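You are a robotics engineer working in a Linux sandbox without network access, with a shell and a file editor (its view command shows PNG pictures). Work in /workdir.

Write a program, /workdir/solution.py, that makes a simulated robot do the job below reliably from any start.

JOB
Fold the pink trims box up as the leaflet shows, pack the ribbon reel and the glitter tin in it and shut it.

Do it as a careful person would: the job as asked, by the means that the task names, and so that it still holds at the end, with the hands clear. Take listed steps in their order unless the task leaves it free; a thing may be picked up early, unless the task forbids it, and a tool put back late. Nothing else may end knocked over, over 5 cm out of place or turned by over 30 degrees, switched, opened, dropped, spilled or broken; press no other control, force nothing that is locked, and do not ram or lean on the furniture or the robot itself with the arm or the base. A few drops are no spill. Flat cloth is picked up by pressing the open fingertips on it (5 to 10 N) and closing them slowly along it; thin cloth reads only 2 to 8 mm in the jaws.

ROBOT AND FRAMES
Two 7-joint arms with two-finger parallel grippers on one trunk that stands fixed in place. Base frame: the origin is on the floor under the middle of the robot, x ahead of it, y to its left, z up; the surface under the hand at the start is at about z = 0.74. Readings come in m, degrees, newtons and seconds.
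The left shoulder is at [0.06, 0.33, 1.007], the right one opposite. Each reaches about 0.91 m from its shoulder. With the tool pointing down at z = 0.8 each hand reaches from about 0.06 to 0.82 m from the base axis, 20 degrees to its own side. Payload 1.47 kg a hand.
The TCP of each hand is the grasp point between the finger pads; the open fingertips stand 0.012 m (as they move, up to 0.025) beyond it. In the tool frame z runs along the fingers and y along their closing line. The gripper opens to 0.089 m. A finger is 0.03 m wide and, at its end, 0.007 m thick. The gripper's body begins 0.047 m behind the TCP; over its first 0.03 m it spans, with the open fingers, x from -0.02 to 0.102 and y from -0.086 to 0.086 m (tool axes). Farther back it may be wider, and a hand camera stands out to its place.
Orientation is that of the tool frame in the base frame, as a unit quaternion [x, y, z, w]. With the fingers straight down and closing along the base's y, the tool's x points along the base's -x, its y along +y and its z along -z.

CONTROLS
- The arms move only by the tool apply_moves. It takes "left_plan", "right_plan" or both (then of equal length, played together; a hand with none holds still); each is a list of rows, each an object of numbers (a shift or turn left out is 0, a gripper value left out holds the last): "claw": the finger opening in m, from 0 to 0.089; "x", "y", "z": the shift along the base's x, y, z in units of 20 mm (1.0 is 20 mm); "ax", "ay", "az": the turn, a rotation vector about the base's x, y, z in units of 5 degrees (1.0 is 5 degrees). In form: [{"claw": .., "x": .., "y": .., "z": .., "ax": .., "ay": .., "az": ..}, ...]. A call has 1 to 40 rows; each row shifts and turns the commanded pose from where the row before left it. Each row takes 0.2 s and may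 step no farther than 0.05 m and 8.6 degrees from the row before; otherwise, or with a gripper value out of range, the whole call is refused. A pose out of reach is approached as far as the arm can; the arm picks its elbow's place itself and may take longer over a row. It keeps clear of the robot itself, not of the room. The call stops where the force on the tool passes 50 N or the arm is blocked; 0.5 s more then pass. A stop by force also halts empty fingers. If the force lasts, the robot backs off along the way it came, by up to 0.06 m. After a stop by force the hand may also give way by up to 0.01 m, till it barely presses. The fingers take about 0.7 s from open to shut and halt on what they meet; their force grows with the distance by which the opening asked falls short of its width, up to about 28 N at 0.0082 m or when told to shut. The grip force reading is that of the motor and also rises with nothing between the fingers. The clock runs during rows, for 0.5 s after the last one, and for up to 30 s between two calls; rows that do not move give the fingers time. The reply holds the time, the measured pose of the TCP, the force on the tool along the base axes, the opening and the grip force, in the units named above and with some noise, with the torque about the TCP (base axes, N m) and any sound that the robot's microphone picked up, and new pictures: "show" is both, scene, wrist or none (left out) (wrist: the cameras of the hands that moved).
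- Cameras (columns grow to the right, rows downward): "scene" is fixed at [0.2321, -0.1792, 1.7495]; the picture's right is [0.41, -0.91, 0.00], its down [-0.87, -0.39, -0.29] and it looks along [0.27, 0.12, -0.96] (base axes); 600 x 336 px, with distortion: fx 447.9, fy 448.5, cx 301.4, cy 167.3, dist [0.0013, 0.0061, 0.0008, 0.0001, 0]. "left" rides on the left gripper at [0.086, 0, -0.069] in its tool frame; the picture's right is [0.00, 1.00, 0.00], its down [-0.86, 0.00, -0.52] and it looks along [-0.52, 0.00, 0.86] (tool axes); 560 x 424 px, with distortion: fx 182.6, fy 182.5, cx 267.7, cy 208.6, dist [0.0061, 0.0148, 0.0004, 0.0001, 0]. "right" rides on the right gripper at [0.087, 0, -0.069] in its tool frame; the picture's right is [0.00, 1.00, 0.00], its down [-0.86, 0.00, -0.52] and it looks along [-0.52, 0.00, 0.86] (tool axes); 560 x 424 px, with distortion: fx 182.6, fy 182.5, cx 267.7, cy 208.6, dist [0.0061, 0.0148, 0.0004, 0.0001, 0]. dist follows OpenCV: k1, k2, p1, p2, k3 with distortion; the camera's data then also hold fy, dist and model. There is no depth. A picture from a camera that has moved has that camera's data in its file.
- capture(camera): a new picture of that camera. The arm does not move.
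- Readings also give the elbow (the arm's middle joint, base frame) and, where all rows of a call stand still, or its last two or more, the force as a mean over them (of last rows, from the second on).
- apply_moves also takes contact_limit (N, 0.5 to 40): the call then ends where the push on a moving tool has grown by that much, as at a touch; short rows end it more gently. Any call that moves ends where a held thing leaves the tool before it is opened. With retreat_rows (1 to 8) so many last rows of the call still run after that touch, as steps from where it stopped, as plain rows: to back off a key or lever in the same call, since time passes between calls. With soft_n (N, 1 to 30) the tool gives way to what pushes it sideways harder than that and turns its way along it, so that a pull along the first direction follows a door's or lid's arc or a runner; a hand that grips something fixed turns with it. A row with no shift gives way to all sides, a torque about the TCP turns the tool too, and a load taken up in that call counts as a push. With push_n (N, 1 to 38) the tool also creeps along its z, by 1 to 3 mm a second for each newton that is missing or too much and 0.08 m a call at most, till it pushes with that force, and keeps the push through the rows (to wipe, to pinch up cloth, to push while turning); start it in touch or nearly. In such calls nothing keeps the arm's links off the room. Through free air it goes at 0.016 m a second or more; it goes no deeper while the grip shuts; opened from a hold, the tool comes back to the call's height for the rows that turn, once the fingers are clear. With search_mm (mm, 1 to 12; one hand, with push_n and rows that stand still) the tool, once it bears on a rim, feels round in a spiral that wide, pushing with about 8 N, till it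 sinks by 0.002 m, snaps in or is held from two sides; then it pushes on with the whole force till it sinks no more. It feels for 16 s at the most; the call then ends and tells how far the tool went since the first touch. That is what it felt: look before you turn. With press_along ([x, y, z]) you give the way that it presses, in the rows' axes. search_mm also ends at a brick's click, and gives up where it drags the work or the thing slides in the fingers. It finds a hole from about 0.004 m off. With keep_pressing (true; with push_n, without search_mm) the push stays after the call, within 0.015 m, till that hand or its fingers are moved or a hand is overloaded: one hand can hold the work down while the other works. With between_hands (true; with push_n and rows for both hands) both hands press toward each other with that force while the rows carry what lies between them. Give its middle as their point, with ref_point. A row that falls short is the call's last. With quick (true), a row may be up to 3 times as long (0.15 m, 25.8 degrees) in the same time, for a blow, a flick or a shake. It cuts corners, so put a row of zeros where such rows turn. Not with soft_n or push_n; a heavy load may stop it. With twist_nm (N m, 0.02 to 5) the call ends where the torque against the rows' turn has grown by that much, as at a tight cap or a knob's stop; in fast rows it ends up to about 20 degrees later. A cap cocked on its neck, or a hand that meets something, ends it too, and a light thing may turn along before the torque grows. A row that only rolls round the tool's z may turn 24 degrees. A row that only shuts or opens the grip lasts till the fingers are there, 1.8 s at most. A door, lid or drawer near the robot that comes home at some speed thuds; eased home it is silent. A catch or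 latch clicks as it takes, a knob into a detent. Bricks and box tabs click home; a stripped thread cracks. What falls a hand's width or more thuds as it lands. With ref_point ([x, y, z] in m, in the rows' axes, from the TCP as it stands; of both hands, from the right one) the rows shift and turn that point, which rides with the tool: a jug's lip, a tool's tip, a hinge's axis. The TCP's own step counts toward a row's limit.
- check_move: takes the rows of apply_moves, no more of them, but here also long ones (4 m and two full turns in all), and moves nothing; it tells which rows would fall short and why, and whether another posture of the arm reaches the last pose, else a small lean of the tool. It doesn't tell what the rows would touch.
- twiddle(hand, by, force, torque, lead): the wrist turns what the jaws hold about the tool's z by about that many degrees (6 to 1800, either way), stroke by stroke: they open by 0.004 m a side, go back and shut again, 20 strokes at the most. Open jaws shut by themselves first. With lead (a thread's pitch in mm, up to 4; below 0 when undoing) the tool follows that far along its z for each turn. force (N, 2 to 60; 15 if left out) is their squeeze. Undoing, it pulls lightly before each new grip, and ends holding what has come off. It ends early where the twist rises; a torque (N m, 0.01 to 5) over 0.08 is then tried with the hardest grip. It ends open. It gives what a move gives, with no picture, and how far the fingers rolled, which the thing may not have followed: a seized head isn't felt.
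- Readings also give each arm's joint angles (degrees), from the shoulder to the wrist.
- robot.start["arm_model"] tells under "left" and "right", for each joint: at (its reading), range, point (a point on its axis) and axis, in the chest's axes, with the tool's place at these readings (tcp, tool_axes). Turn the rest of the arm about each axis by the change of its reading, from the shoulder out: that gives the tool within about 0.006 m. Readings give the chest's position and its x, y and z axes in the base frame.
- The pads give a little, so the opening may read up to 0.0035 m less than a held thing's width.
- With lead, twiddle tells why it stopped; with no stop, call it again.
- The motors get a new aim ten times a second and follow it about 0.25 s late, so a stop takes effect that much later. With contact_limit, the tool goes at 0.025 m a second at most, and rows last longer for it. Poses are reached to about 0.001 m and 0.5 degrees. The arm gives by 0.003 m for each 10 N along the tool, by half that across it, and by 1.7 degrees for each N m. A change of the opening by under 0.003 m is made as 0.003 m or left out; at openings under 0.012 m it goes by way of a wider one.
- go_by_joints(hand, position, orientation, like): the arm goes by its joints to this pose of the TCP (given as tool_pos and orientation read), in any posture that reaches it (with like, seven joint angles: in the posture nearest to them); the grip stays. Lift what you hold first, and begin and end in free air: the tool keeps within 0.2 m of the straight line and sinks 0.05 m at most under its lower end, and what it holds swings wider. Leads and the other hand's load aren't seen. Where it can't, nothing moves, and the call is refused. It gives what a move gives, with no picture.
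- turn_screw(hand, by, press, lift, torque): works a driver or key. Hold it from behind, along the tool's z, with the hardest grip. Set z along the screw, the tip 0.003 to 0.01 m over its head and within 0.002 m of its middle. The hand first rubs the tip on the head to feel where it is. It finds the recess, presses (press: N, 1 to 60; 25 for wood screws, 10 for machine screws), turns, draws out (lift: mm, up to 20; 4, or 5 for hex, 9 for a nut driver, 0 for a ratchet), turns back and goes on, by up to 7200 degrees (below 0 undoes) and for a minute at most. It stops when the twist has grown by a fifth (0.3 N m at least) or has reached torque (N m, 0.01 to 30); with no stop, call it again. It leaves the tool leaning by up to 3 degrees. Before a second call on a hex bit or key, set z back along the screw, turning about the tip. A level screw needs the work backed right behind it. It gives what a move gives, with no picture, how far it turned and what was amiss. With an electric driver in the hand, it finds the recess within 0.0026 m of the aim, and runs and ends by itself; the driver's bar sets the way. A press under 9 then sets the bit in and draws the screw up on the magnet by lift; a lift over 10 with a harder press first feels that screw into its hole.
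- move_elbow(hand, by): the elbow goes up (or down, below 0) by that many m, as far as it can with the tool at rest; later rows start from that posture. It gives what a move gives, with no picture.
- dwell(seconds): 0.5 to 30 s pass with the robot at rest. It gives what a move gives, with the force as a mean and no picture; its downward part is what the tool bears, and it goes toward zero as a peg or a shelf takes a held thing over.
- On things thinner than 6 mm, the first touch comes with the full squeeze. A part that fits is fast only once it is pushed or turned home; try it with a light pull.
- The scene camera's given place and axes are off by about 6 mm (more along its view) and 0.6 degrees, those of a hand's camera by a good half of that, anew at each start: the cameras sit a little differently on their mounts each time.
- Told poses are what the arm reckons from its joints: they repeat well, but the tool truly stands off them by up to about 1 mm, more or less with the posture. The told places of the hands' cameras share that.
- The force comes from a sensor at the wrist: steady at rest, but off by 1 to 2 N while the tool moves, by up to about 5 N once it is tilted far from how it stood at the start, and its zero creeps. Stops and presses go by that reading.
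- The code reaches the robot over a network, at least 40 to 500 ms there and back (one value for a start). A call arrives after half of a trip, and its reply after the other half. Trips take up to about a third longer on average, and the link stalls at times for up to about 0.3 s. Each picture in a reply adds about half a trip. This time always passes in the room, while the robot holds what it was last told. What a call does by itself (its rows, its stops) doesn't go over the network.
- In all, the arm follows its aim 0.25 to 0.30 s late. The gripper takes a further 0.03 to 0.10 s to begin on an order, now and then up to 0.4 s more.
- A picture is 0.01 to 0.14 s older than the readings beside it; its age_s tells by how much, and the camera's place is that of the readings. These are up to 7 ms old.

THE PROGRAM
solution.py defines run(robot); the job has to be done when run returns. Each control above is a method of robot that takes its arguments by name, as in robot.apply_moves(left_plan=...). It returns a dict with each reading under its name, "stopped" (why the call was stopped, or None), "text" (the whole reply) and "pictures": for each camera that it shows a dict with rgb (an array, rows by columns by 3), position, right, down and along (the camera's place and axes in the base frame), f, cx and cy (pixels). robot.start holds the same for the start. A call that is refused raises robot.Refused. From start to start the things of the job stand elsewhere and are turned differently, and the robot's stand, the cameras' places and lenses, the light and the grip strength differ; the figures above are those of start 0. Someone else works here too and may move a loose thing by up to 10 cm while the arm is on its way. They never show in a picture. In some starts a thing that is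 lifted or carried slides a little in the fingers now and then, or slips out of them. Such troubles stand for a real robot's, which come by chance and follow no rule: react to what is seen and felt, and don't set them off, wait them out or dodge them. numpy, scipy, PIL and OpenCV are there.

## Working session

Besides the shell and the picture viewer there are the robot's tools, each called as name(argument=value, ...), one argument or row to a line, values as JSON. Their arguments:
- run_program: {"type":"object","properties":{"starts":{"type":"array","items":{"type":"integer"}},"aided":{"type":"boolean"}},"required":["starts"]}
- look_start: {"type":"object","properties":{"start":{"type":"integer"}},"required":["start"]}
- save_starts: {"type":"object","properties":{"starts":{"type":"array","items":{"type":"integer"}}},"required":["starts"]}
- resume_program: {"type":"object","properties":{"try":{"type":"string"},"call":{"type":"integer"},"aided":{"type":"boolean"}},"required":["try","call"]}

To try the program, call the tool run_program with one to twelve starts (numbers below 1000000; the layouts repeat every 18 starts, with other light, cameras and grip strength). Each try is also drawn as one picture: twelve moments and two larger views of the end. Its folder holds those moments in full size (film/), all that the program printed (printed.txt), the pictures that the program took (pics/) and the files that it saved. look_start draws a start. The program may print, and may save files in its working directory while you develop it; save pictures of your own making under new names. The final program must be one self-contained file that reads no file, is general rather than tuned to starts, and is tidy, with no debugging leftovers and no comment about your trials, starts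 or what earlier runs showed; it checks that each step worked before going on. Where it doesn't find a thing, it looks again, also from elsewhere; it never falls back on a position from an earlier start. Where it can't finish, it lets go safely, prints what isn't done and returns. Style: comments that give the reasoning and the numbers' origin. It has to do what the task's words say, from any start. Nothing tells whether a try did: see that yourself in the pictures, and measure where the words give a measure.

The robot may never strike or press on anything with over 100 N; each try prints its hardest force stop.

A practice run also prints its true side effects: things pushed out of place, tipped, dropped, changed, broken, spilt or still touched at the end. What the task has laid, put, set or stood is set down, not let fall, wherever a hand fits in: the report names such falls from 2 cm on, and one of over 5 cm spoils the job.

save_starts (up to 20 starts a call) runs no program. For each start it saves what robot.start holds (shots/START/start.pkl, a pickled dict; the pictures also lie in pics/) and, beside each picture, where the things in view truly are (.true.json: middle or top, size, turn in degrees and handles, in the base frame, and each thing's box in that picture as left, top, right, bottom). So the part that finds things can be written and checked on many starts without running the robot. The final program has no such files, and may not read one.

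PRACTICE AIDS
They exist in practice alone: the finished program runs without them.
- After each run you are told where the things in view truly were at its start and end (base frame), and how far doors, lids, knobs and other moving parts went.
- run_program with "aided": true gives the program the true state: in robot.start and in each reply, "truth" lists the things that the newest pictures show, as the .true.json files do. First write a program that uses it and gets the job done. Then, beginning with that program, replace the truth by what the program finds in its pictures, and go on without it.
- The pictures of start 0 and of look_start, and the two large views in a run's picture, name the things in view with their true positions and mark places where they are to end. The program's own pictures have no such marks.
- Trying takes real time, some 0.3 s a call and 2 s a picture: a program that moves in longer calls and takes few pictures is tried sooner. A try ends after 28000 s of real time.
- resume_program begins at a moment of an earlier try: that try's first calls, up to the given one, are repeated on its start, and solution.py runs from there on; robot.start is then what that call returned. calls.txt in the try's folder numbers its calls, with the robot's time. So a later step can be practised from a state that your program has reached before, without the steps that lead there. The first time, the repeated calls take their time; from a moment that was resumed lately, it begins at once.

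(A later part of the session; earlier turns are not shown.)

```bash
cd /workdir; cat src/f_bench.py
```

```text
from e_moves import *

# ---------------------------------------------------------------------------------------
# What all steps have in common: looking at the box, holding it, and moving it within reach.

ATTEMPTS = 6
DOWN = [0.0, 0.0, -1.0]
EASY = 18.0  # with less to spare than this, the box is first slid to a handier place
# Where the hands look from when a thing is not in the pictures so far.
LOOKOUTS = [((430, -180), U), ((430, 150), U), ((620, -150), -U), ((600, 150), -U), ((380, -380), U)]

# Where the box is held, and which side is pinched there (0: it is pressed down instead).
Hold = namedtuple("Hold", "point side")


class Bench:
    def __init__(self, robot):
        self.rig, self.room = Rig(robot), Room()
        self.planner = Planner(self.rig, self.room)
        self.box = self.board = None
        self.angles = {}  # of the panels that are off the table
        self.outcomes = []  # how the last attempt may have left them, the hoped-for way first
        self.views = []  # from the last survey
        self.pinching = None  # the hand that has a side between its fingers, and that side
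        self.carrying = None  # the hand that has the reel or the tin, and a pose over a place for it
        self.stowed = []  # where in the box things have been set down
        self.attempt = 0
        self.dice = np.random.default_rng(0)

    def angle(self, name):
        return self.angles.get(name, 0)

    def go(self, hand, ways, **options):
        return self.rig.move(hand, [self.box.carry(way) for way in ways], **options)

    def top(self):
        """A height at which a hand passes over the card."""
        return 55 + max(25, *(card_points({**self.angles, **state}, 60)[:, 2].max() for state in ({}, *self.outcomes)))

    def hover(self, way, top=None):
        return raised(way, max(0, (top or self.top()) - underside(way)))

    def put_down(self):
        """Take what is carried to the place meant for it, and lower it until it touches."""
        hand, over = self.carrying
        pose = self.rig.pose(hand)
        if pose.width > DISC_WIDTH - 6:
            self.rig.move(hand, [raised(over, max(0, pose.p[2] - over.p[2])), over], holding=True)
            self.rig.shift(hand, (tip_reach(pose.width) - over.p[2]) * Z, contact_limit=3, holding=True)
            self.rig.shift(hand, 0, pose.width + 12)
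        self.carrying = None

    def let_go(self):
        """Put down what is carried, free the card and send both hands away."""
        if self.carrying:
            self.put_down()
        if self.pinching:
            hand = self.pinching[0]
            self.planner.withdraw(self.top(), keep=hand)
            self.rig.shift(hand, 0, 46, rows=4)
            self.pinching = None
        self.planner.withdraw(self.top())

    # -- looking

    def look_at(self, target, sides, height=300, hands=HANDS, slant=0):
        """A picture of a spot in the room from above, if possible from one of the given sides
        and with the hand leaning by `slant`."""
        height = max(height, self.top() + 110)
        options = [Option([view_way(np.array([*target[:2], 0]), heading(angle), tilt, height)], angle,
                          0.4 * abs(tilt - slant) + 15 * (1 - max(heading(angle) @ side for side in sides)))
                   for angle, tilt in product(range(0, 360, 15), (0, 15, 30))]
        for tries_left in (2, 1, 0):
            choice = self.planner.choose(Place(0, 0, 0), options, hands=hands).work
            self.planner.withdraw(self.top())
            try:
                self.planner.enter(Place(0, 0, 0), choice)
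                return self.rig.view(choice.hand)
            except Miss:
                if not (choice and tries_left):
                    raise
                # The robot's own guard may refuse a pose close to its body; so look from elsewhere.
                options = [option for option in options if abs(wrap(option.detail - choice.option.detail)) > 40]

    def seek(self, what, find, least, views):
        """Find a thing in the views, or else in further ones taken from elsewhere."""
        place, score = find(views)
        for target, side in LOOKOUTS:
            if score >= least:
                break
            SAY('seek', what, np.array(place), '%.2f' % score)  #DEV
            views = [*views[-2:], self.look_at(target, [side])]
            place, score = find(views)
        FOUND(what, place, score, views)  #DEV
        if score < least:
            raise GiveUp(f"the {what} is nowhere to be seen")
        return place

    def look_round(self):
        """Find everything. The flat blank, seen from several sides, also tells how the cameras
        sit on their mounts."""
        self.let_go()
        views = [self.rig.view("scene")]
        box = self.seek("box", lambda views: find_box(views, {}), 0.85, views)
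        for hand, angle in product(HANDS, (0, 120, 240)):
            views.append(self.look_at(box.to_room(60 * V), [heading(angle)], hands=[hand]))
        box = find_box(views[1:], {})[0]
        box, _, share = fit_box(views, box, {}, list(self.rig.cameras.values()), (16, 12, 9, 6, 4, 3, 3))
        SEEN(self, 'calib', box, {}, share, views)  #DEV
        if share < 0.85:
            for camera in self.rig.cameras.values():
                camera.mount = np.zeros(6)
            raise Miss("the pictures of the blank do not agree")
        self.room.leaflet = self.seek("leaflet", find_leaflet, 0.55, views)
        self.note_board(self.seek("board", find_board, 0.8, views))
        self.room.table_front = min(self.board.to_room(rectangle(*BOARD_HALF, 90))[:, 0].min(), box.x - 110)
        self.box = box

    def note_board(self, board, load=DISC_HEIGHT):
        """Hands and box keep clear of the board, and of `load` mm over it."""
        self.board = board
        self.room.blocks["board"] = board, BOARD_HALF, BOARD_TOP + load

    def survey(self):
        """With the hands away, see where the box is and what the last attempt did to it."""
        for _ in range(ATTEMPTS):
            try:
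                self.let_go()
                sides = [self.box.R @ U, self.box.R @ -U]
                views = [self.rig.view("scene"), self.look_at(self.box.to_room(50 * V), sides)]
                if self.outcomes and "lid" in self.outcomes[0]:  # from above, a raised lid is seen edge on
                    views += [self.look_at(self.box, [side], 200, slant=30) for side in sides]
                state, box, fitted, share = recognise(views, self.box, self.angles, self.outcomes or [{}])
                SEEN(self, 'survey', box, fitted, share, views)  #DEV
                if share > 0.7:
                    self.angles.update({name: fitted.get(name, 0) for name in state})
                    self.box, self.outcomes, self.views = box, [], views
                    board, score = find_board(views[:2])  # someone may have moved it
                    if score > 0.85:
                        self.note_board(board)
                    return
                self.box = self.seek("box", lambda views: find_box(views, {**self.angles, **state}), 0.7, views)
            except Miss as miss:
                print(f"While looking at the box: {miss}.")
        raise GiveUp("the box does not look as it should")

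    def glance(self, hand, ignore=9):
        """From just above the work: is the box still there? One close picture may be off by up to
        8 mm where raised card fills it, so shifts below `ignore` are put down to the picture."""
        angles = dict(self.angles)
        if self.pinching:
            angles[named(self.pinching[1]) + " side"] = 90
        views = [self.rig.view(hand)]
        box, fitted, share = max((fit_box(views, self.box, angles, reaches=reaches)
                                  for reaches in ((5, 3, 3), (12, 9, 6, 4, 3))), key=lambda fit: fit[2])
        SEEN(self, 'glance', box, fitted, share, views)  #DEV
        shift = np.subtract(box, self.box)
        size = np.linalg.norm(shift * [1, 1, 2])  # a degree is 2 mm at the rim
        if share < 0.55 or size > 15:
            raise Miss("the box is not where it was")
        if size > ignore:
            # As a rule such a picture is good to 2 mm and a survey to 1, so small shifts count for little.
            self.box = Place(*(self.box + shift * size ** 2 / (size ** 2 + 2.5 ** 2)))

    # -- holding

    def raised_card(self, sweeps):
        card = np.vstack([card_points({**self.angles, **state}, 12) for state in ({}, *sweeps)])
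        return card[card[:, 2] > 12]

    def presses(self, points, sweeps):
        """Ways of pressing on one of the points, clear of the card in the states `sweeps`."""
        poses, top = list(pressing_poses(np.array(points, float))), self.top()
        room = gaps(hand_balls(*zip(*(way[:3] for way, _, _ in poses))), HAND_RADII, self.raised_card(sweeps))
        return [Option([self.hover(way, top), way], Hold(point, 0), 0.12 * tilt + max(0, 20 - 2 * gap))
                for (way, point, tilt), gap in zip(poses, room) if gap > 0]

    def pinches(self, sides, spots, toward, tilts, sweeps=()):
        """Ways of pinching a side at one of the spots (v, z), the hand leaning along it."""
        options, top = [], self.top()
        width = 36 if is_rolled(self.angles) else 56  # once locked, the sides stand upright
        for side in sides:
            card = self.raised_card([{**state, named(side) + " side": 90} for state in ({}, *sweeps)])
            # The fingers straddle their own wall, upright or still leaning outward.
            others = card[card[:, 0] * side < SIDE_HINGE - 14]
            for (v, z), tilt, camera in product(spots, tilts, (V, -V)):
                point, R = np.array([side * SIDE_HINGE, v, z]), lean(toward, tilt) @ upright(camera)
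                wide, shut = tips_at(point + 3 * side * U, R, width), tips_at(point, R, 0, 3)
                balls = hand_balls(*zip(wide[:3], shut[:3]))
                gap = min(gaps(balls[:, :FINGER_BALLS], HAND_RADII[:FINGER_BALLS] - 3, others).min(),
                          gaps(balls[:, FINGER_BALLS:], HAND_RADII[FINGER_BALLS:], card).min())
                if gap > -2:
                    options.append(Option([self.hover(wide, top), wide, shut], Hold(point, side),
                                          0.12 * abs(tilt) + max(0, 10 - 2 * gap)))
        return options

    def press(self, hand, pose, force):
        if self.go(hand, [raised(pose, 62)]) or self.go(hand, [raised(pose, 3)], contact_limit=5):
            raise Miss("the holding hand met something on its way down")
        free = self.rig.force(hand)
        press = dict(push_n=force, keep_pressing=True, press_along=DOWN)
        self.rig.shift(hand, 0, rows=4, **press)
        # A leaning hand also pushes sideways, which would use up the friction; it gives 1 mm for 2 N.
        self.rig.shift(hand, (self.rig.force(hand) - free) * [0.5, 0.5, 0], rows=3, **press)

    def pinch(self, hand, side, wide, shut):
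        if self.go(hand, [raised(wide, 45)]) or self.go(hand, [wide], contact_limit=5):
            raise Miss("the holding hand met something on its way down")
        self.pinching = hand, side
        # The fingertips reach farther as they close, so the hand backs off step by step.
        closing = [Way(wide.p + (shut.p - wide.p) * np.sqrt(part), wide.R, wide.width * (1 - part))
                   for part in (0.2, 0.4, 0.6, 0.75)]
        self.go(hand, [*closing, shut])
        if not 1.5 < self.rig.pose(hand).width < 7:
            raise Miss("the fingers did not get hold of the side")

    def plan(self, works, holds=None, pairing=None, movable=True):
        """Choose how to do a thing; if it is hard to reach, slide the box to a better place first.
        Later attempts add chance to the handicaps, so that they try other ways."""
        def shaken(options):
            return [option._replace(handicap=option.handicap + self.dice.uniform(0, 8 * self.attempt))
                    for option in options]

        top = self.top()
        works = shaken([option._replace(ways=[self.hover(option.ways[0], top), *option.ways]) for option in works])
        holds = holds and shaken(holds)
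        plan = self.planner.choose(self.box, works, holds, pairing)
        if movable and plan.spare < EASY and self.raised_sides():
            best, way_there = plan.spare + 8, None
            for route in self.routes():
                spare = self.planner.choose(route[-1], works, holds, pairing).spare
                SAY('  place', np.array(route[-1]), 'spare %.0f, here %.0f' % (spare, plan.spare))  #DEV
                if spare > best:
                    best, way_there = spare, route
                if best > EASY + 8:
                    break
            if way_there:
                self.drag(way_there)
                plan = self.planner.choose(self.box, works, holds, pairing)
        PLANNED(self, plan)  #DEV
        return plan

    def set_up(self, works, holds=None, pairing=None, press=22, movable=True):
        """Take hold of the box, and bring the working hand over the start of its path."""
        work, hold, _ = self.plan(works, holds, pairing, movable)
        self.planner.withdraw(self.top())
        if hold:
            self.planner.enter(self.box, hold)
            self.glance(hold.hand)
            if hold.option.detail.side:
                self.pinch(hold.hand, hold.option.detail.side, *hold.option.ways[1:])
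            else:
                self.press(hold.hand, hold.option.ways[1], press)
        self.planner.enter(self.box, work)
        # A press shifts the box by up to 6 mm. A pinch does not; but once the walls are locked,
        # the close picture of the lid is the better one.
        refine = hold and (not hold.option.detail.side or is_rolled(self.angles))
        self.glance(work.hand, 0 if refine else 9)
        self.go(work.hand, work.option.ways[:1])
        return work.hand, work.option.detail

    # -- moving the box

    def raised_sides(self):
        return [side for side in (1, -1) if self.angle(named(side) + " side") > 55]

    def clearances(self, places):
        """For rows of x, y and yaw: the gap between the card and the other things."""
        x, y, yaw = np.transpose(places)[:, :, None]
        u, v, z = card_points(self.angles, 30).T
        spots = np.dstack([x + cos(yaw) * u - sin(yaw) * v, y + sin(yaw) * u + cos(yaw) * v, z + 0 * x])
        return self.room.gaps(spots).min(1)

    def routes(self):
        """Clear routes to some different places for the box, the handiest first. By the arms'
        model, all steps are easy with the box square to the robot, 450 mm ahead, its lid 160 mm
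        to the right or 80 mm to the left, and 225 mm or more before the leaflet."""
        square = self.box.yaw - wrap(2 * self.box.yaw) / 2
        places = np.array(list(product(np.arange(self.room.table_front + 110, 660, 15), range(-360, 120, 15),
                                       square + np.array([0, -20, 20, -40, 40]))))
        places = places[self.clearances(places) > 15]
        x, y, yaw = places.T
        cramping = np.maximum(0, 225 + self.room.leaflet.from_room(places * [1, 1, 0])[:, 0])
        costs = np.abs(x - 450) + np.abs(y + 40 + 70 * cos(square)) + 2 * np.abs(yaw - square) + 2 * cramping
        parts = np.linspace(0, 1, 7)[1:, None]
        start = np.array(self.box)
        least = min(8, self.clearances([start])[0])
        for _ in range(14):
            if not np.isfinite(costs).any():
                return
            goal = places[costs.argmin()]
            costs[np.linalg.norm((places - goal) * [1, 1, 2.4], axis=1) < 45] = np.inf
            for bulge in product((0, -20, 20, -45), (0, -25, 25, -55)):
                route = start + (goal - start) * parts + 4 * parts * (1 - parts) * [*bulge, 0]
                if self.clearances(route).min() >= least:
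                    yield [Place(*place) for place in route]
                    break

    def drag(self, route):
        """Take the box by a raised side and slide it along a route."""
        def along(way):
            return [Way(self.box.from_room(place.to_room(way.p)), self.box.R.T @ place.R @ way.R, way.width)
                    for place in route]

        pinches = self.pinches(self.raised_sides(), [(0, 28)], V, (0, -20, 20))
        hand, (side, wide, shut) = self.set_up([
            Option([wide, shut, *along(shut)[1::2], along(above)[-1]], (hold.side, wide, shut), handicap)
            for (above, wide, shut), hold, handicap, _ in pinches], movable=False)
        self.pinch(hand, side, wide, shut)
        self.go(hand, along(raised(shut, 0.5)), step=15, swing=2)
        self.box = route[-1]
        self.survey()

    def until(self, what, done, attempt):
        """Make attempts at a step until it is seen to be done."""
        self.planner.failed = []
        for self.attempt in range(ATTEMPTS):
            if done():
                return
            STEP(self, what)  #DEV
            try:
                attempt()
            except Miss as miss:
                print(f"While trying to {what}: {miss}.")
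                SAY('MISS', miss)  #DEV
                self.planner.failed.append(self.planner.latest)
            if self.box:
                self.survey()
        if not done():
            raise GiveUp(f"{ATTEMPTS} attempts to {what} failed")

#DEV
from devlog import *
```

```bash
cd /workdir; cat src/b_sight.py
```

```text
from b_arm import *

# ---------------------------------------------------------------------------------------
# Pictures. Colours are taken as logarithms relative to the grey table, which rids them of
# the camera's cast and of shadows: "red" is log(R/G), "blue" is log(B/G), "light" is log G.

PINK_RED = 0.29  # the card's red


def ramp(values, zero, one):
    return np.clip((values - zero) / (one - zero), 0, 1)


class Camera:
    """What stays the same in all pictures of a camera: its lens, its colour cast, and how it
    sits on its mount (a shift in mm and a turn in degrees, both in its own axes)."""

    def __init__(self, name, picture):
        self.mount = np.zeros(6)
        self.doubt = np.repeat([7.0, 0.6] if name == "scene" else [3.5, 0.35], 3)
        self.focal = np.array([picture["f"], picture.get("fy", picture["f"])])
        self.centre = np.array([picture["cx"], picture["cy"]])
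        self.size = np.array(picture["rgb"].shape[1::-1])
        lens = np.array([[self.focal[0], 0, self.centre[0]], [0, self.focal[1], self.centre[1]], [0, 0, 1]])
        self.maps = cv2.initUndistortRectifyMap(lens, np.array(picture.get("dist", np.zeros(5)), float),
                                                None, lens, tuple(self.size.tolist()), cv2.CV_32FC1)
        self.grey = None


class View:
    def __init__(self, camera, picture, balls):
        self.camera = camera
        self.told = (np.array(picture["position"]) * 1000 - TABLE * Z,
                     Rotation.from_matrix(np.column_stack(
                         [picture[axis] for axis in ("right", "down", "along")])).as_matrix())
        rgb = cv2.remap(np.asarray(picture["rgb"], np.float32), *camera.maps, cv2.INTER_LINEAR,
                        borderMode=cv2.BORDER_REPLICATE)
        logs = np.log(cv2.GaussianBlur(rgb, (0, 0), 0.7) + 4)
        colour = np.dstack([logs[..., 0] - logs[..., 1], logs[..., 2] - logs[..., 1], logs[..., 1]])

        # On every fourth pixel: is the robot in the way, and is the working area behind it?
        self.coarse = np.dstack(np.meshgrid(*(np.arange(1.5, size, 4) for size in camera.size)))
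        eye, rays = self.eye(), self.rays(self.coarse)
        apart = np.linalg.norm(balls[:, :3] - eye, axis=1)
        balls, apart = (values[apart > balls[:, 3] + 25] for values in (balls, apart))
        free = (rays @ (balls[:, :3] - eye).T < np.sqrt(apart ** 2 - (balls[:, 3] + 5) ** 2)).all(-1)
        self.free = self.spread(free)
        self.free &= (np.abs(np.dstack(camera.maps) - camera.size / 2 + 0.5) < camera.size / 2 - 2).all(-1)
        self.free[[0, -1]] = self.free[:, [0, -1]] = False
        spots = eye - rays * (eye[2] / np.minimum(rays[..., 2:], -1e-3))
        ahead = free & (np.abs(spots[..., :2] - [520, -100]) < [250, 480]).all(-1)
        samples = colour[2::4, 2::4][ahead]
        if camera.grey is None:
            camera.grey = commonest_grey(samples)
        self.red, self.blue, self.light = (colour - camera.grey).transpose(2, 0, 1)
        lit = ramp(self.light, -2.0, -1.5)  # the colour of black things is only noise
        self.pink = (lit * ramp(self.red - 0.8 * np.abs(self.blue - 0.02), 0, PINK_RED - 0.02)).astype(np.float32)

    def spread(self, mask):
        """A mask on every fourth pixel, brought to the picture's size."""
        return cv2.resize(mask.astype(np.uint8), tuple(self.camera.size.tolist()), interpolation=cv2.INTER_NEAREST) > 0

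    def eye(self):
        return self.told[0] + self.told[1] @ self.camera.mount[:3]

    def axes(self):
        return self.told[1] @ Rotation.from_rotvec(self.camera.mount[3:], degrees=True).as_matrix()

    def project(self, points):
        """Pixels of points; those behind the camera land far outside the picture."""
        local = (points - self.eye()) @ self.axes()
        pixels = local[..., :2] / np.maximum(local[..., 2:], 1) * self.camera.focal + self.camera.centre
        return np.where(local[..., 2:] > 10, pixels, -1e4)

    def rays(self, pixels):
        flat = (pixels - self.camera.centre) / self.camera.focal
        rays = np.concatenate([flat, np.ones_like(flat[..., :1])], -1) @ self.axes().T
        return rays / np.linalg.norm(rays, axis=-1, keepdims=True)

    def read(self, image, pixels):
        """The image at the nearest pixels; the border stands for all that lies outside."""
        at = np.clip(pixels + 0.5, 0, self.camera.size - 1).astype(int)
        return image[at[..., 1], at[..., 0]]


def commonest_grey(colours):
    """The table's colour: the commonest one, with a handicap on red so that the card never wins."""
    colours = colours[colours[:, 2] > np.log(50)]
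    counts, *edges = np.histogram2d(colours[:, 0], colours[:, 1], 80, [(-0.4, 0.4)] * 2)
    counts = cv2.GaussianBlur(counts, (0, 0), 1.5) * np.exp(-edges[0][1:, None] / 0.15)
    peak = [edge[i] + 0.005 for edge, i in zip(edges, np.unravel_index(counts.argmax(), counts.shape))]
    return np.median(colours[(np.abs(colours[:, :2] - peak) < 0.03).all(1)], 0)


# ---------------------------------------------------------------------------------------
# Finding things: a thing is where points on it have its colour and points round it do not.

def hunt(views, colour, inside, outside, xs, ys, yaws, allowed=None):
    """The best place on a grid (of those that pass the test `allowed`), refined by halving
    the steps, and its score (-1 to 1)."""
    points = np.vstack([inside, outside])
    weights = np.concatenate([np.full(len(part), sign * 0.5 / len(part))
                              for part, sign in ((inside, 1), (outside, -1))])
    images = [np.where(view.free, 2 * colour(view) - 1, 0).astype(np.float32) for view in views]

    def scores(places):
        result = []
        for part in np.array_split(places, len(places) // 2000 + 1):
            c, s = cos(part[:, 2:]), sin(part[:, 2:])
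            spots = np.dstack([part[:, :1] + c * points[:, 0] - s * points[:, 1],
                               part[:, 1:2] + s * points[:, 0] + c * points[:, 1],
                               np.tile(points[:, 2], (len(part), 1))])
            total, seen = 0, 0
            for view, image in zip(views, images):
                pixels = view.project(spots)
                total = total + view.read(image, pixels) @ weights
                seen = seen + view.read(view.free, pixels) @ np.abs(weights)
            # Views that show nothing of a place neither count for it nor against it.
            result.append(total / np.maximum(seen, 0.8))
        return np.concatenate(result)

    places = np.array(list(product(xs, ys, yaws)), float)
    if allowed:
        places = places[allowed(places * [1, 1, 0])]
        if not len(places):
            return None, -1
    step = np.array([axis[1] - axis[0] if len(axis) > 1 else 0 for axis in (xs, ys, yaws)], float)
    around = np.array(list(product((0, -1, 1), repeat=3)))
    for _ in range(5):
        step /= 2
        best = places[np.argsort(-scores(places))[:24]]
        places = np.unique((best[:, None] + around * step).reshape(-1, 3), axis=0)
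    final = scores(places)
    near = np.abs(places - places[final.argmax()]).max(1) < 15
    return Place(*places[near & (final >= final.max() - 0.005)].mean(0)), final.max()


def rectangle(half_x, half_y, spacing, z=0.0):
    rim = along_outline([(-half_x, -half_y), (half_x, -half_y), (half_x, half_y), (-half_x, half_y)], spacing)
    return np.column_stack([rim, np.full(len(rim), z)])


def ring(radius, z, count=16):
    return np.array([radius * heading(angle) + z * Z for angle in np.arange(count) * 360 / count])


def panel_chart():
    """The flat blank at one pixel a mm, each panel drawn with its number."""
    chart = np.zeros((640, 320), np.uint8)
    for number, panel in enumerate(PANELS.values(), 1):
        cv2.fillPoly(chart, [np.round((np.array(panel.outline) + [160, 320]) * 16).astype(np.int32)],
                     number, shift=4)
    return chart


CHART = panel_chart()


def chart_at(points):
    at = np.clip(points[..., :2] + [160.5, 320.5], 0, [319, 639]).astype(int)
    return CHART[at[..., 1], at[..., 0]]


def covered(view, pixels, place, angles):
    """Which of the pixels are pink, if the box lies and is folded so: those where the nearest
    card shows its face, for its cut edges are not pink."""
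    eye, rays = place.from_room(view.eye()), view.rays(pixels) @ place.R
    pink, nearest = np.zeros(pixels.shape[:-1], bool), np.full(pixels.shape[:-1], np.inf)
    groups = {}
    for number, (R, shift) in enumerate(fold(angles).values(), 1):
        groups.setdefault(id(R), (R, shift, []))[2].append(number)
    for R, shift, numbers in groups.values():
        origin, directions = (eye - shift) @ R, rays @ R
        face = CARD * (origin[2] > CARD / 2)
        for depth in np.linspace(0, CARD, 4):
            way = (depth - origin[2]) / (directions[..., 2] + 1e-9)
            hit = (way > 0) & (way < nearest) & np.isin(chart_at(origin + way[..., None] * directions), numbers)
            pink[hit], nearest[hit] = depth == face, way[hit]
    return pink


def find_box(views, angles):
    """The box's rough place, wherever it may lie."""
    grid = np.array([(u, v, CARD) for u in range(-132, 133, 24) for v in range(-175, 300, 26)], float)
    frames = [None, *fold(angles).values()]
    inside = np.array([frames[number][0] @ point + frames[number][1]
                       for point, number in zip(grid, chart_at(grid)) if number])
    around = np.array([(u, v, 0) for u in range(-180, 181, 15) for v in range(-215, 340, 15)], float)
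    rim = card_points(angles)
    gap = gaps(around[:, None], 0, np.vstack([rim, inside]) * [1, 1, 0], 0)
    outside = around[(gap > 20) & (gap < 35)]
    return hunt(views, lambda view: view.pink, inside[::2], outside[::2],
                np.arange(200, 860, 30), np.arange(-550, 400, 30), np.arange(0, 360, 12))


LEAFLET_RISE, LEAFLET_HALF = np.array([193.0, 0, 265]), 210.0
BOARD_HALF, BOARD_TOP = (45.0, 90.0), 6.0
# The reel is 52 mm across and 18 high, the tin 48 and 17. Glare can turn either top white,
# so both are looked for as one kind of disc.
DISC_WIDTH, DISC_HEIGHT = 50.0, 18.0


def find_leaflet(views):
    """The middle of the leaflet's foot; its x points away from the robot. The paper is lighter
    and yellower than the table. Pink, which is both on it and before it, counts for neither."""
    def paper(view):
        return 0.5 * view.pink + (1 - view.pink) * ramp(view.light - 2.5 * view.blue, 0.15, 0.45)

    def border(margin):
        edge = LEAFLET_HALF + margin
        foot = [(-margin, y, 0) if margin > 0 else -margin * unit(LEAFLET_RISE) + y * V
                for y in np.linspace(-edge, edge, 14)]
        return np.array(foot + [t * LEAFLET_RISE + y * V for t in np.linspace(0.1, 0.6, 6) for y in (-edge, edge)])

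    return hunt(views, paper, np.vstack([border(-8), border(-25)]), np.vstack([border(8), border(25)]),
                np.arange(480, 1000, 18), np.arange(-520, 400, 24), np.arange(-28, 29, 7))


def find_board(views):
    """The wooden board on which the reel and the tin lie."""
    x, y = BOARD_HALF
    return hunt(views, lambda view: ramp(np.abs(view.blue), 0.06, 0.18),
                np.vstack([rectangle(x - m, y - m, 30, BOARD_TOP) for m in (5, 16)]),
                np.vstack([rectangle(x + m, y + m, 40) for m in (7, 18)]),
                np.arange(200, 860, 16), np.arange(-600, 560, 16), np.arange(0, 180, 18))


def disc_colour(view, box, angles):
    """The reel's purple, the tin's gold rim (blue -0.55, where wood has -0.3), its cream label, or
    glare. Before the card, anything that is not pink will do: the reel's underside is plain."""
    pale = np.maximum(ramp(view.blue, -0.03, -0.09), ramp(view.light, 0.2, 0.35)) * ramp(view.red, 0.15, 0.09)
    card = view.spread(covered(view, view.coarse, box, angles))
    return np.maximum.reduce([ramp(view.blue, 0.06, 0.2), ramp(view.blue, -0.34, -0.46), pale, card * (1 - view.pink)])


def centred(view, spot, z):
    """A disc's side draws the colour search off by some mm. Its top is a pattern of circles,
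    so the true middle is where rings round it differ most from their neighbours."""
    spots = spot + np.array(list(product(range(-12, 13), range(-12, 13), [0])))
    pixels = view.project(spots[:, None, None] + np.array([ring(radius, z, 24) for radius in range(12, 31, 2)]))
    means = np.dstack([view.read(image, pixels).mean(2) for image in (view.red, view.blue, view.light)])
    return spots[((means[:, 2:] - means[:, :-2]) ** 2).sum((1, 2)).argmax()]


def find_discs(view, box, angles, floor, allowed, least=0.62):
    """The middles of up to two discs that lie at the height `floor`, at places that pass the
    test `allowed`. The bluer one, which is the reel, comes first."""
    top = np.vstack([ring(radius, floor + DISC_HEIGHT, count) for radius, count in ((21, 16), (15, 8), (8, 4))])
    around = np.vstack([ring(radius, floor + DISC_HEIGHT / 2) for radius in (33, 39)])
    colour, spots = disc_colour(view, box, angles), []

    def free(points):
        # More than 45 degrees from straight down, the picture shows the room beyond the table.
        below = np.linalg.norm(points - view.eye() * [1, 1, 0], axis=1) < view.eye()[2]
        return below & allowed(points) & (gaps(points[:, None], 0, spots) > DISC_WIDTH - 8)

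    for _ in range(2):
        place, score = hunt([view], lambda _: colour, top, around,
                            np.arange(180, 860, 8), np.arange(-600, 560, 8), [0], free)
        DISCLOG(place, score)  #DEV
        if score > least:
            spots.append(centred(view, place.to_room([0, 0, 0]), floor + DISC_HEIGHT))
    return sorted(spots, key=lambda spot: -view.read(view.blue, view.project(top + spot)).mean())


# ---------------------------------------------------------------------------------------
# Measuring the box: its model's outline is fitted to the edges between pink and not pink.

def rim_points(spacing=7):
    """Points along the panels' rims: panel, place on the flat blank, and way along the rim."""
    numbers, points, ways = [], [], []
    for number, panel in enumerate(PANELS.values()):
        corners = np.column_stack([panel.outline, np.zeros(len(panel.outline))])
        sense = np.sign(np.cross(corners, np.roll(corners, -1, 0))[:, 2].sum())
        for a, b in zip(corners, np.roll(corners, -1, 0)):
            count = int(np.linalg.norm(b - a) / spacing)
            for part in (np.arange(count) + 0.5) / max(count, 1):
                numbers.append(number)
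                points.append(a + (b - a) * part)
                ways.append(sense * unit(b - a))
    return np.array(numbers), np.array(points), np.array(ways)


RIM_PANELS, RIM_POINTS, RIM_WAYS = rim_points()


def folded(points, panels, place, angles):
    """Points of the flat blank, each on the panel with the given index, in the room."""
    R, shift = map(np.array, zip(*fold(angles).values()))
    return place.to_room(np.einsum("nij,...nj->...ni", R[panels], points) + shift[panels])


def outline_edges(view, place, angles, reach):
    """The rim points that should lie on the outline, and how far from each, within `reach`
    pixels along the normal, the outline really is (NaN where there is none)."""
    probes = RIM_POINTS + np.array([0 * RIM_WAYS, CARD * Z + 0 * RIM_WAYS, RIM_WAYS, np.cross(Z, RIM_WAYS)])
    probes = folded(probes, RIM_PANELS, place, angles)
    lower, upper, ahead, inward = view.project(probes)
    normals = (ahead - lower)[:, ::-1] * [1, -1]
    normals /= np.linalg.norm(normals, axis=1, keepdims=True) + 1e-9
    normals *= np.where(((inward - lower) * normals).sum(1) > 0, -1, 1)[:, None]
    top = ((probes[1] - probes[0]) * (view.eye() - probes[0])).sum(1) > 0  # which face is seen
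    pixels = np.where(top[:, None], upper, lower)

    def across(distances, chosen):
        return pixels[chosen, None] + np.array(distances)[:, None] * normals[chosen, None]

    chosen = np.flatnonzero(view.read(view.free, across([-reach - 2, 0, reach + 2], slice(None))).all(1))
    chosen = chosen[(covered(view, across([-4, -2, 2, 4], chosen), place, angles) == [1, 1, 0, 0]).all(1)]
    misses = np.zeros(0)
    if len(chosen):
        distances = np.arange(-reach - 3, reach + 3.1, 0.5)
        profiles = cv2.remap(view.pink, across(distances, chosen).astype(np.float32), None, cv2.INTER_LINEAR)
        windows = np.lib.stride_tricks.sliding_window_view(profiles, 13, axis=1)
        drops = windows[..., :4].mean(-1) - windows[..., -4:].mean(-1)
        rows, best = np.arange(len(chosen)), (drops + 0.2 * (windows[..., 4] - windows[..., 8])).argmax(1)
        # The area under the profile tells where the step lies, to a fraction of a pixel.
        window, drop = windows[rows, best], drops[rows, best]
        share = (window[:, 2:-2].mean(1) - window[:, -4:].mean(1)) / np.maximum(drop, 0.1)
        misses = np.where(drop > 0.45, distances[best + 6] + 4.5 * (share - 0.5), np.nan)
    points = RIM_POINTS[chosen] + np.outer(top[chosen], CARD * Z)
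    return points, RIM_PANELS[chosen], normals[chosen], misses


def fit_box(views, place, angles, cameras=(), reaches=(12, 9, 6, 4, 3, 3)):
    """Refine the box's place, the angles of its raised panels and the mounts of `cameras`.
    Also tells what share of the expected outline was found."""
    names = [name for name, angle in angles.items() if angle]
    start = np.concatenate([place, [angles[name] for name in names], *[0 * c.mount for c in cameras]])
    locked = ROLLED if is_rolled(angles) else {}
    doubt = np.concatenate([[20, 20, 8], [1.0 if name in locked else 5.0 for name in names],
                            *[camera.doubt for camera in cameras]])
    values = np.concatenate([start[:3 + len(names)], *[camera.mount for camera in cameras]])

    def unpack(values):
        for camera, mount in zip(cameras, values[3 + len(names):].reshape(-1, 6)):
            camera.mount = mount
        return Place(*values[:3]), dict(zip(names, values[3:]))

    for reach in reaches:
        edges = [outline_edges(view, *unpack(values), reach) for view in views]
        misses = np.concatenate([edge[3] for edge in edges])

        def positions(values):
            state = unpack(values)
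            return np.concatenate([(view.project(folded(points, panels, *state)) * normals).sum(1)
                                   for view, (points, panels, normals, _) in zip(views, edges)])

        found, now = np.isfinite(misses), positions(values)
        slopes = np.column_stack([(positions(values + 0.01 * nudge) - now)[found] / 0.01
                                  for nudge in np.eye(len(values))])
        step = np.zeros(len(values))
        for _ in range(6):
            # Neighbouring edge points err alike, so each counts as good to 1.5 pixels only.
            weights = 1 / 1.5 ** 2 / (1 + ((misses[found] - slopes @ step) / (0.25 * reach)) ** 2)
            step = np.linalg.solve(slopes.T * weights @ slopes + np.diag(doubt ** -2),
                                   slopes.T * weights @ misses[found] + (start - values) / doubt ** 2)
        values = values + step
    FITLOG(locals())
    return *unpack(values), ((np.abs(misses[found] - slopes @ step) < 1.5).sum() + 3) / (len(misses) + 4)


def likeliest(views, place, angles, states):
    """Of several ways in which some panels may stand, the one whose silhouette matches best.
    The first is the one expected, and wins where the pictures cannot tell."""
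    if len(states) == 1:
        return states[0]
    scores = np.zeros(len(states))
    names = [name for name, frames in zip(PANELS, zip(*(fold({**angles, **state}).values() for state in states)))
             if any(not np.allclose(R, frames[0][0]) for R, _ in frames)]
    moving = np.isin(RIM_PANELS, [list(PANELS).index(name) for name in names])
    swept = np.vstack([folded(RIM_POINTS[moving], RIM_PANELS[moving], place, {**angles, **state}) for state in states])
    for view in views:
        corners = np.clip(view.project(swept), 0, view.camera.size)
        pixels = np.array(list(product(*map(np.arange, corners.min(0), corners.max(0), (2, 2))))).reshape(-1, 2)
        evidence = view.read(view.free, pixels) * (2 * view.read(view.pink, pixels) - 1)
        scores += [evidence @ covered(view, pixels, place, {**angles, **state}) for state in states]
    STATELOG(states, scores)  #DEV
    scores[0] += 5
    return states[scores.argmax()]


def recognise(views, place, angles, states):
    """Which of several states the box is in, and its fit. A wrong guess at the folds pulls the
    fit aside, so guess and fit are improved in turn; a state that fits badly is ruled out."""
    tried, state = [], states[0]
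    while len(tried) < 6:
        place, fitted, share = fit_box(views, place, {**angles, **state})
        tried.append((state, place, fitted, share))
        states = [each for each in states if each is not state or share > 0.8]
        if not states:
            break
        state = likeliest(views, place, angles, states)
        for result in tried:
            if result[0] is state:
                return result
    return max(tried, key=lambda result: result[3])

#DEV
LAST={}
def FITLOG(l): LAST.update(l)
def STATELOG(states,scores): LAST['states']=states; LAST['scores']=scores.copy()
DISCS=[]
def DISCLOG(place,score): DISCS.append((place,score))
```

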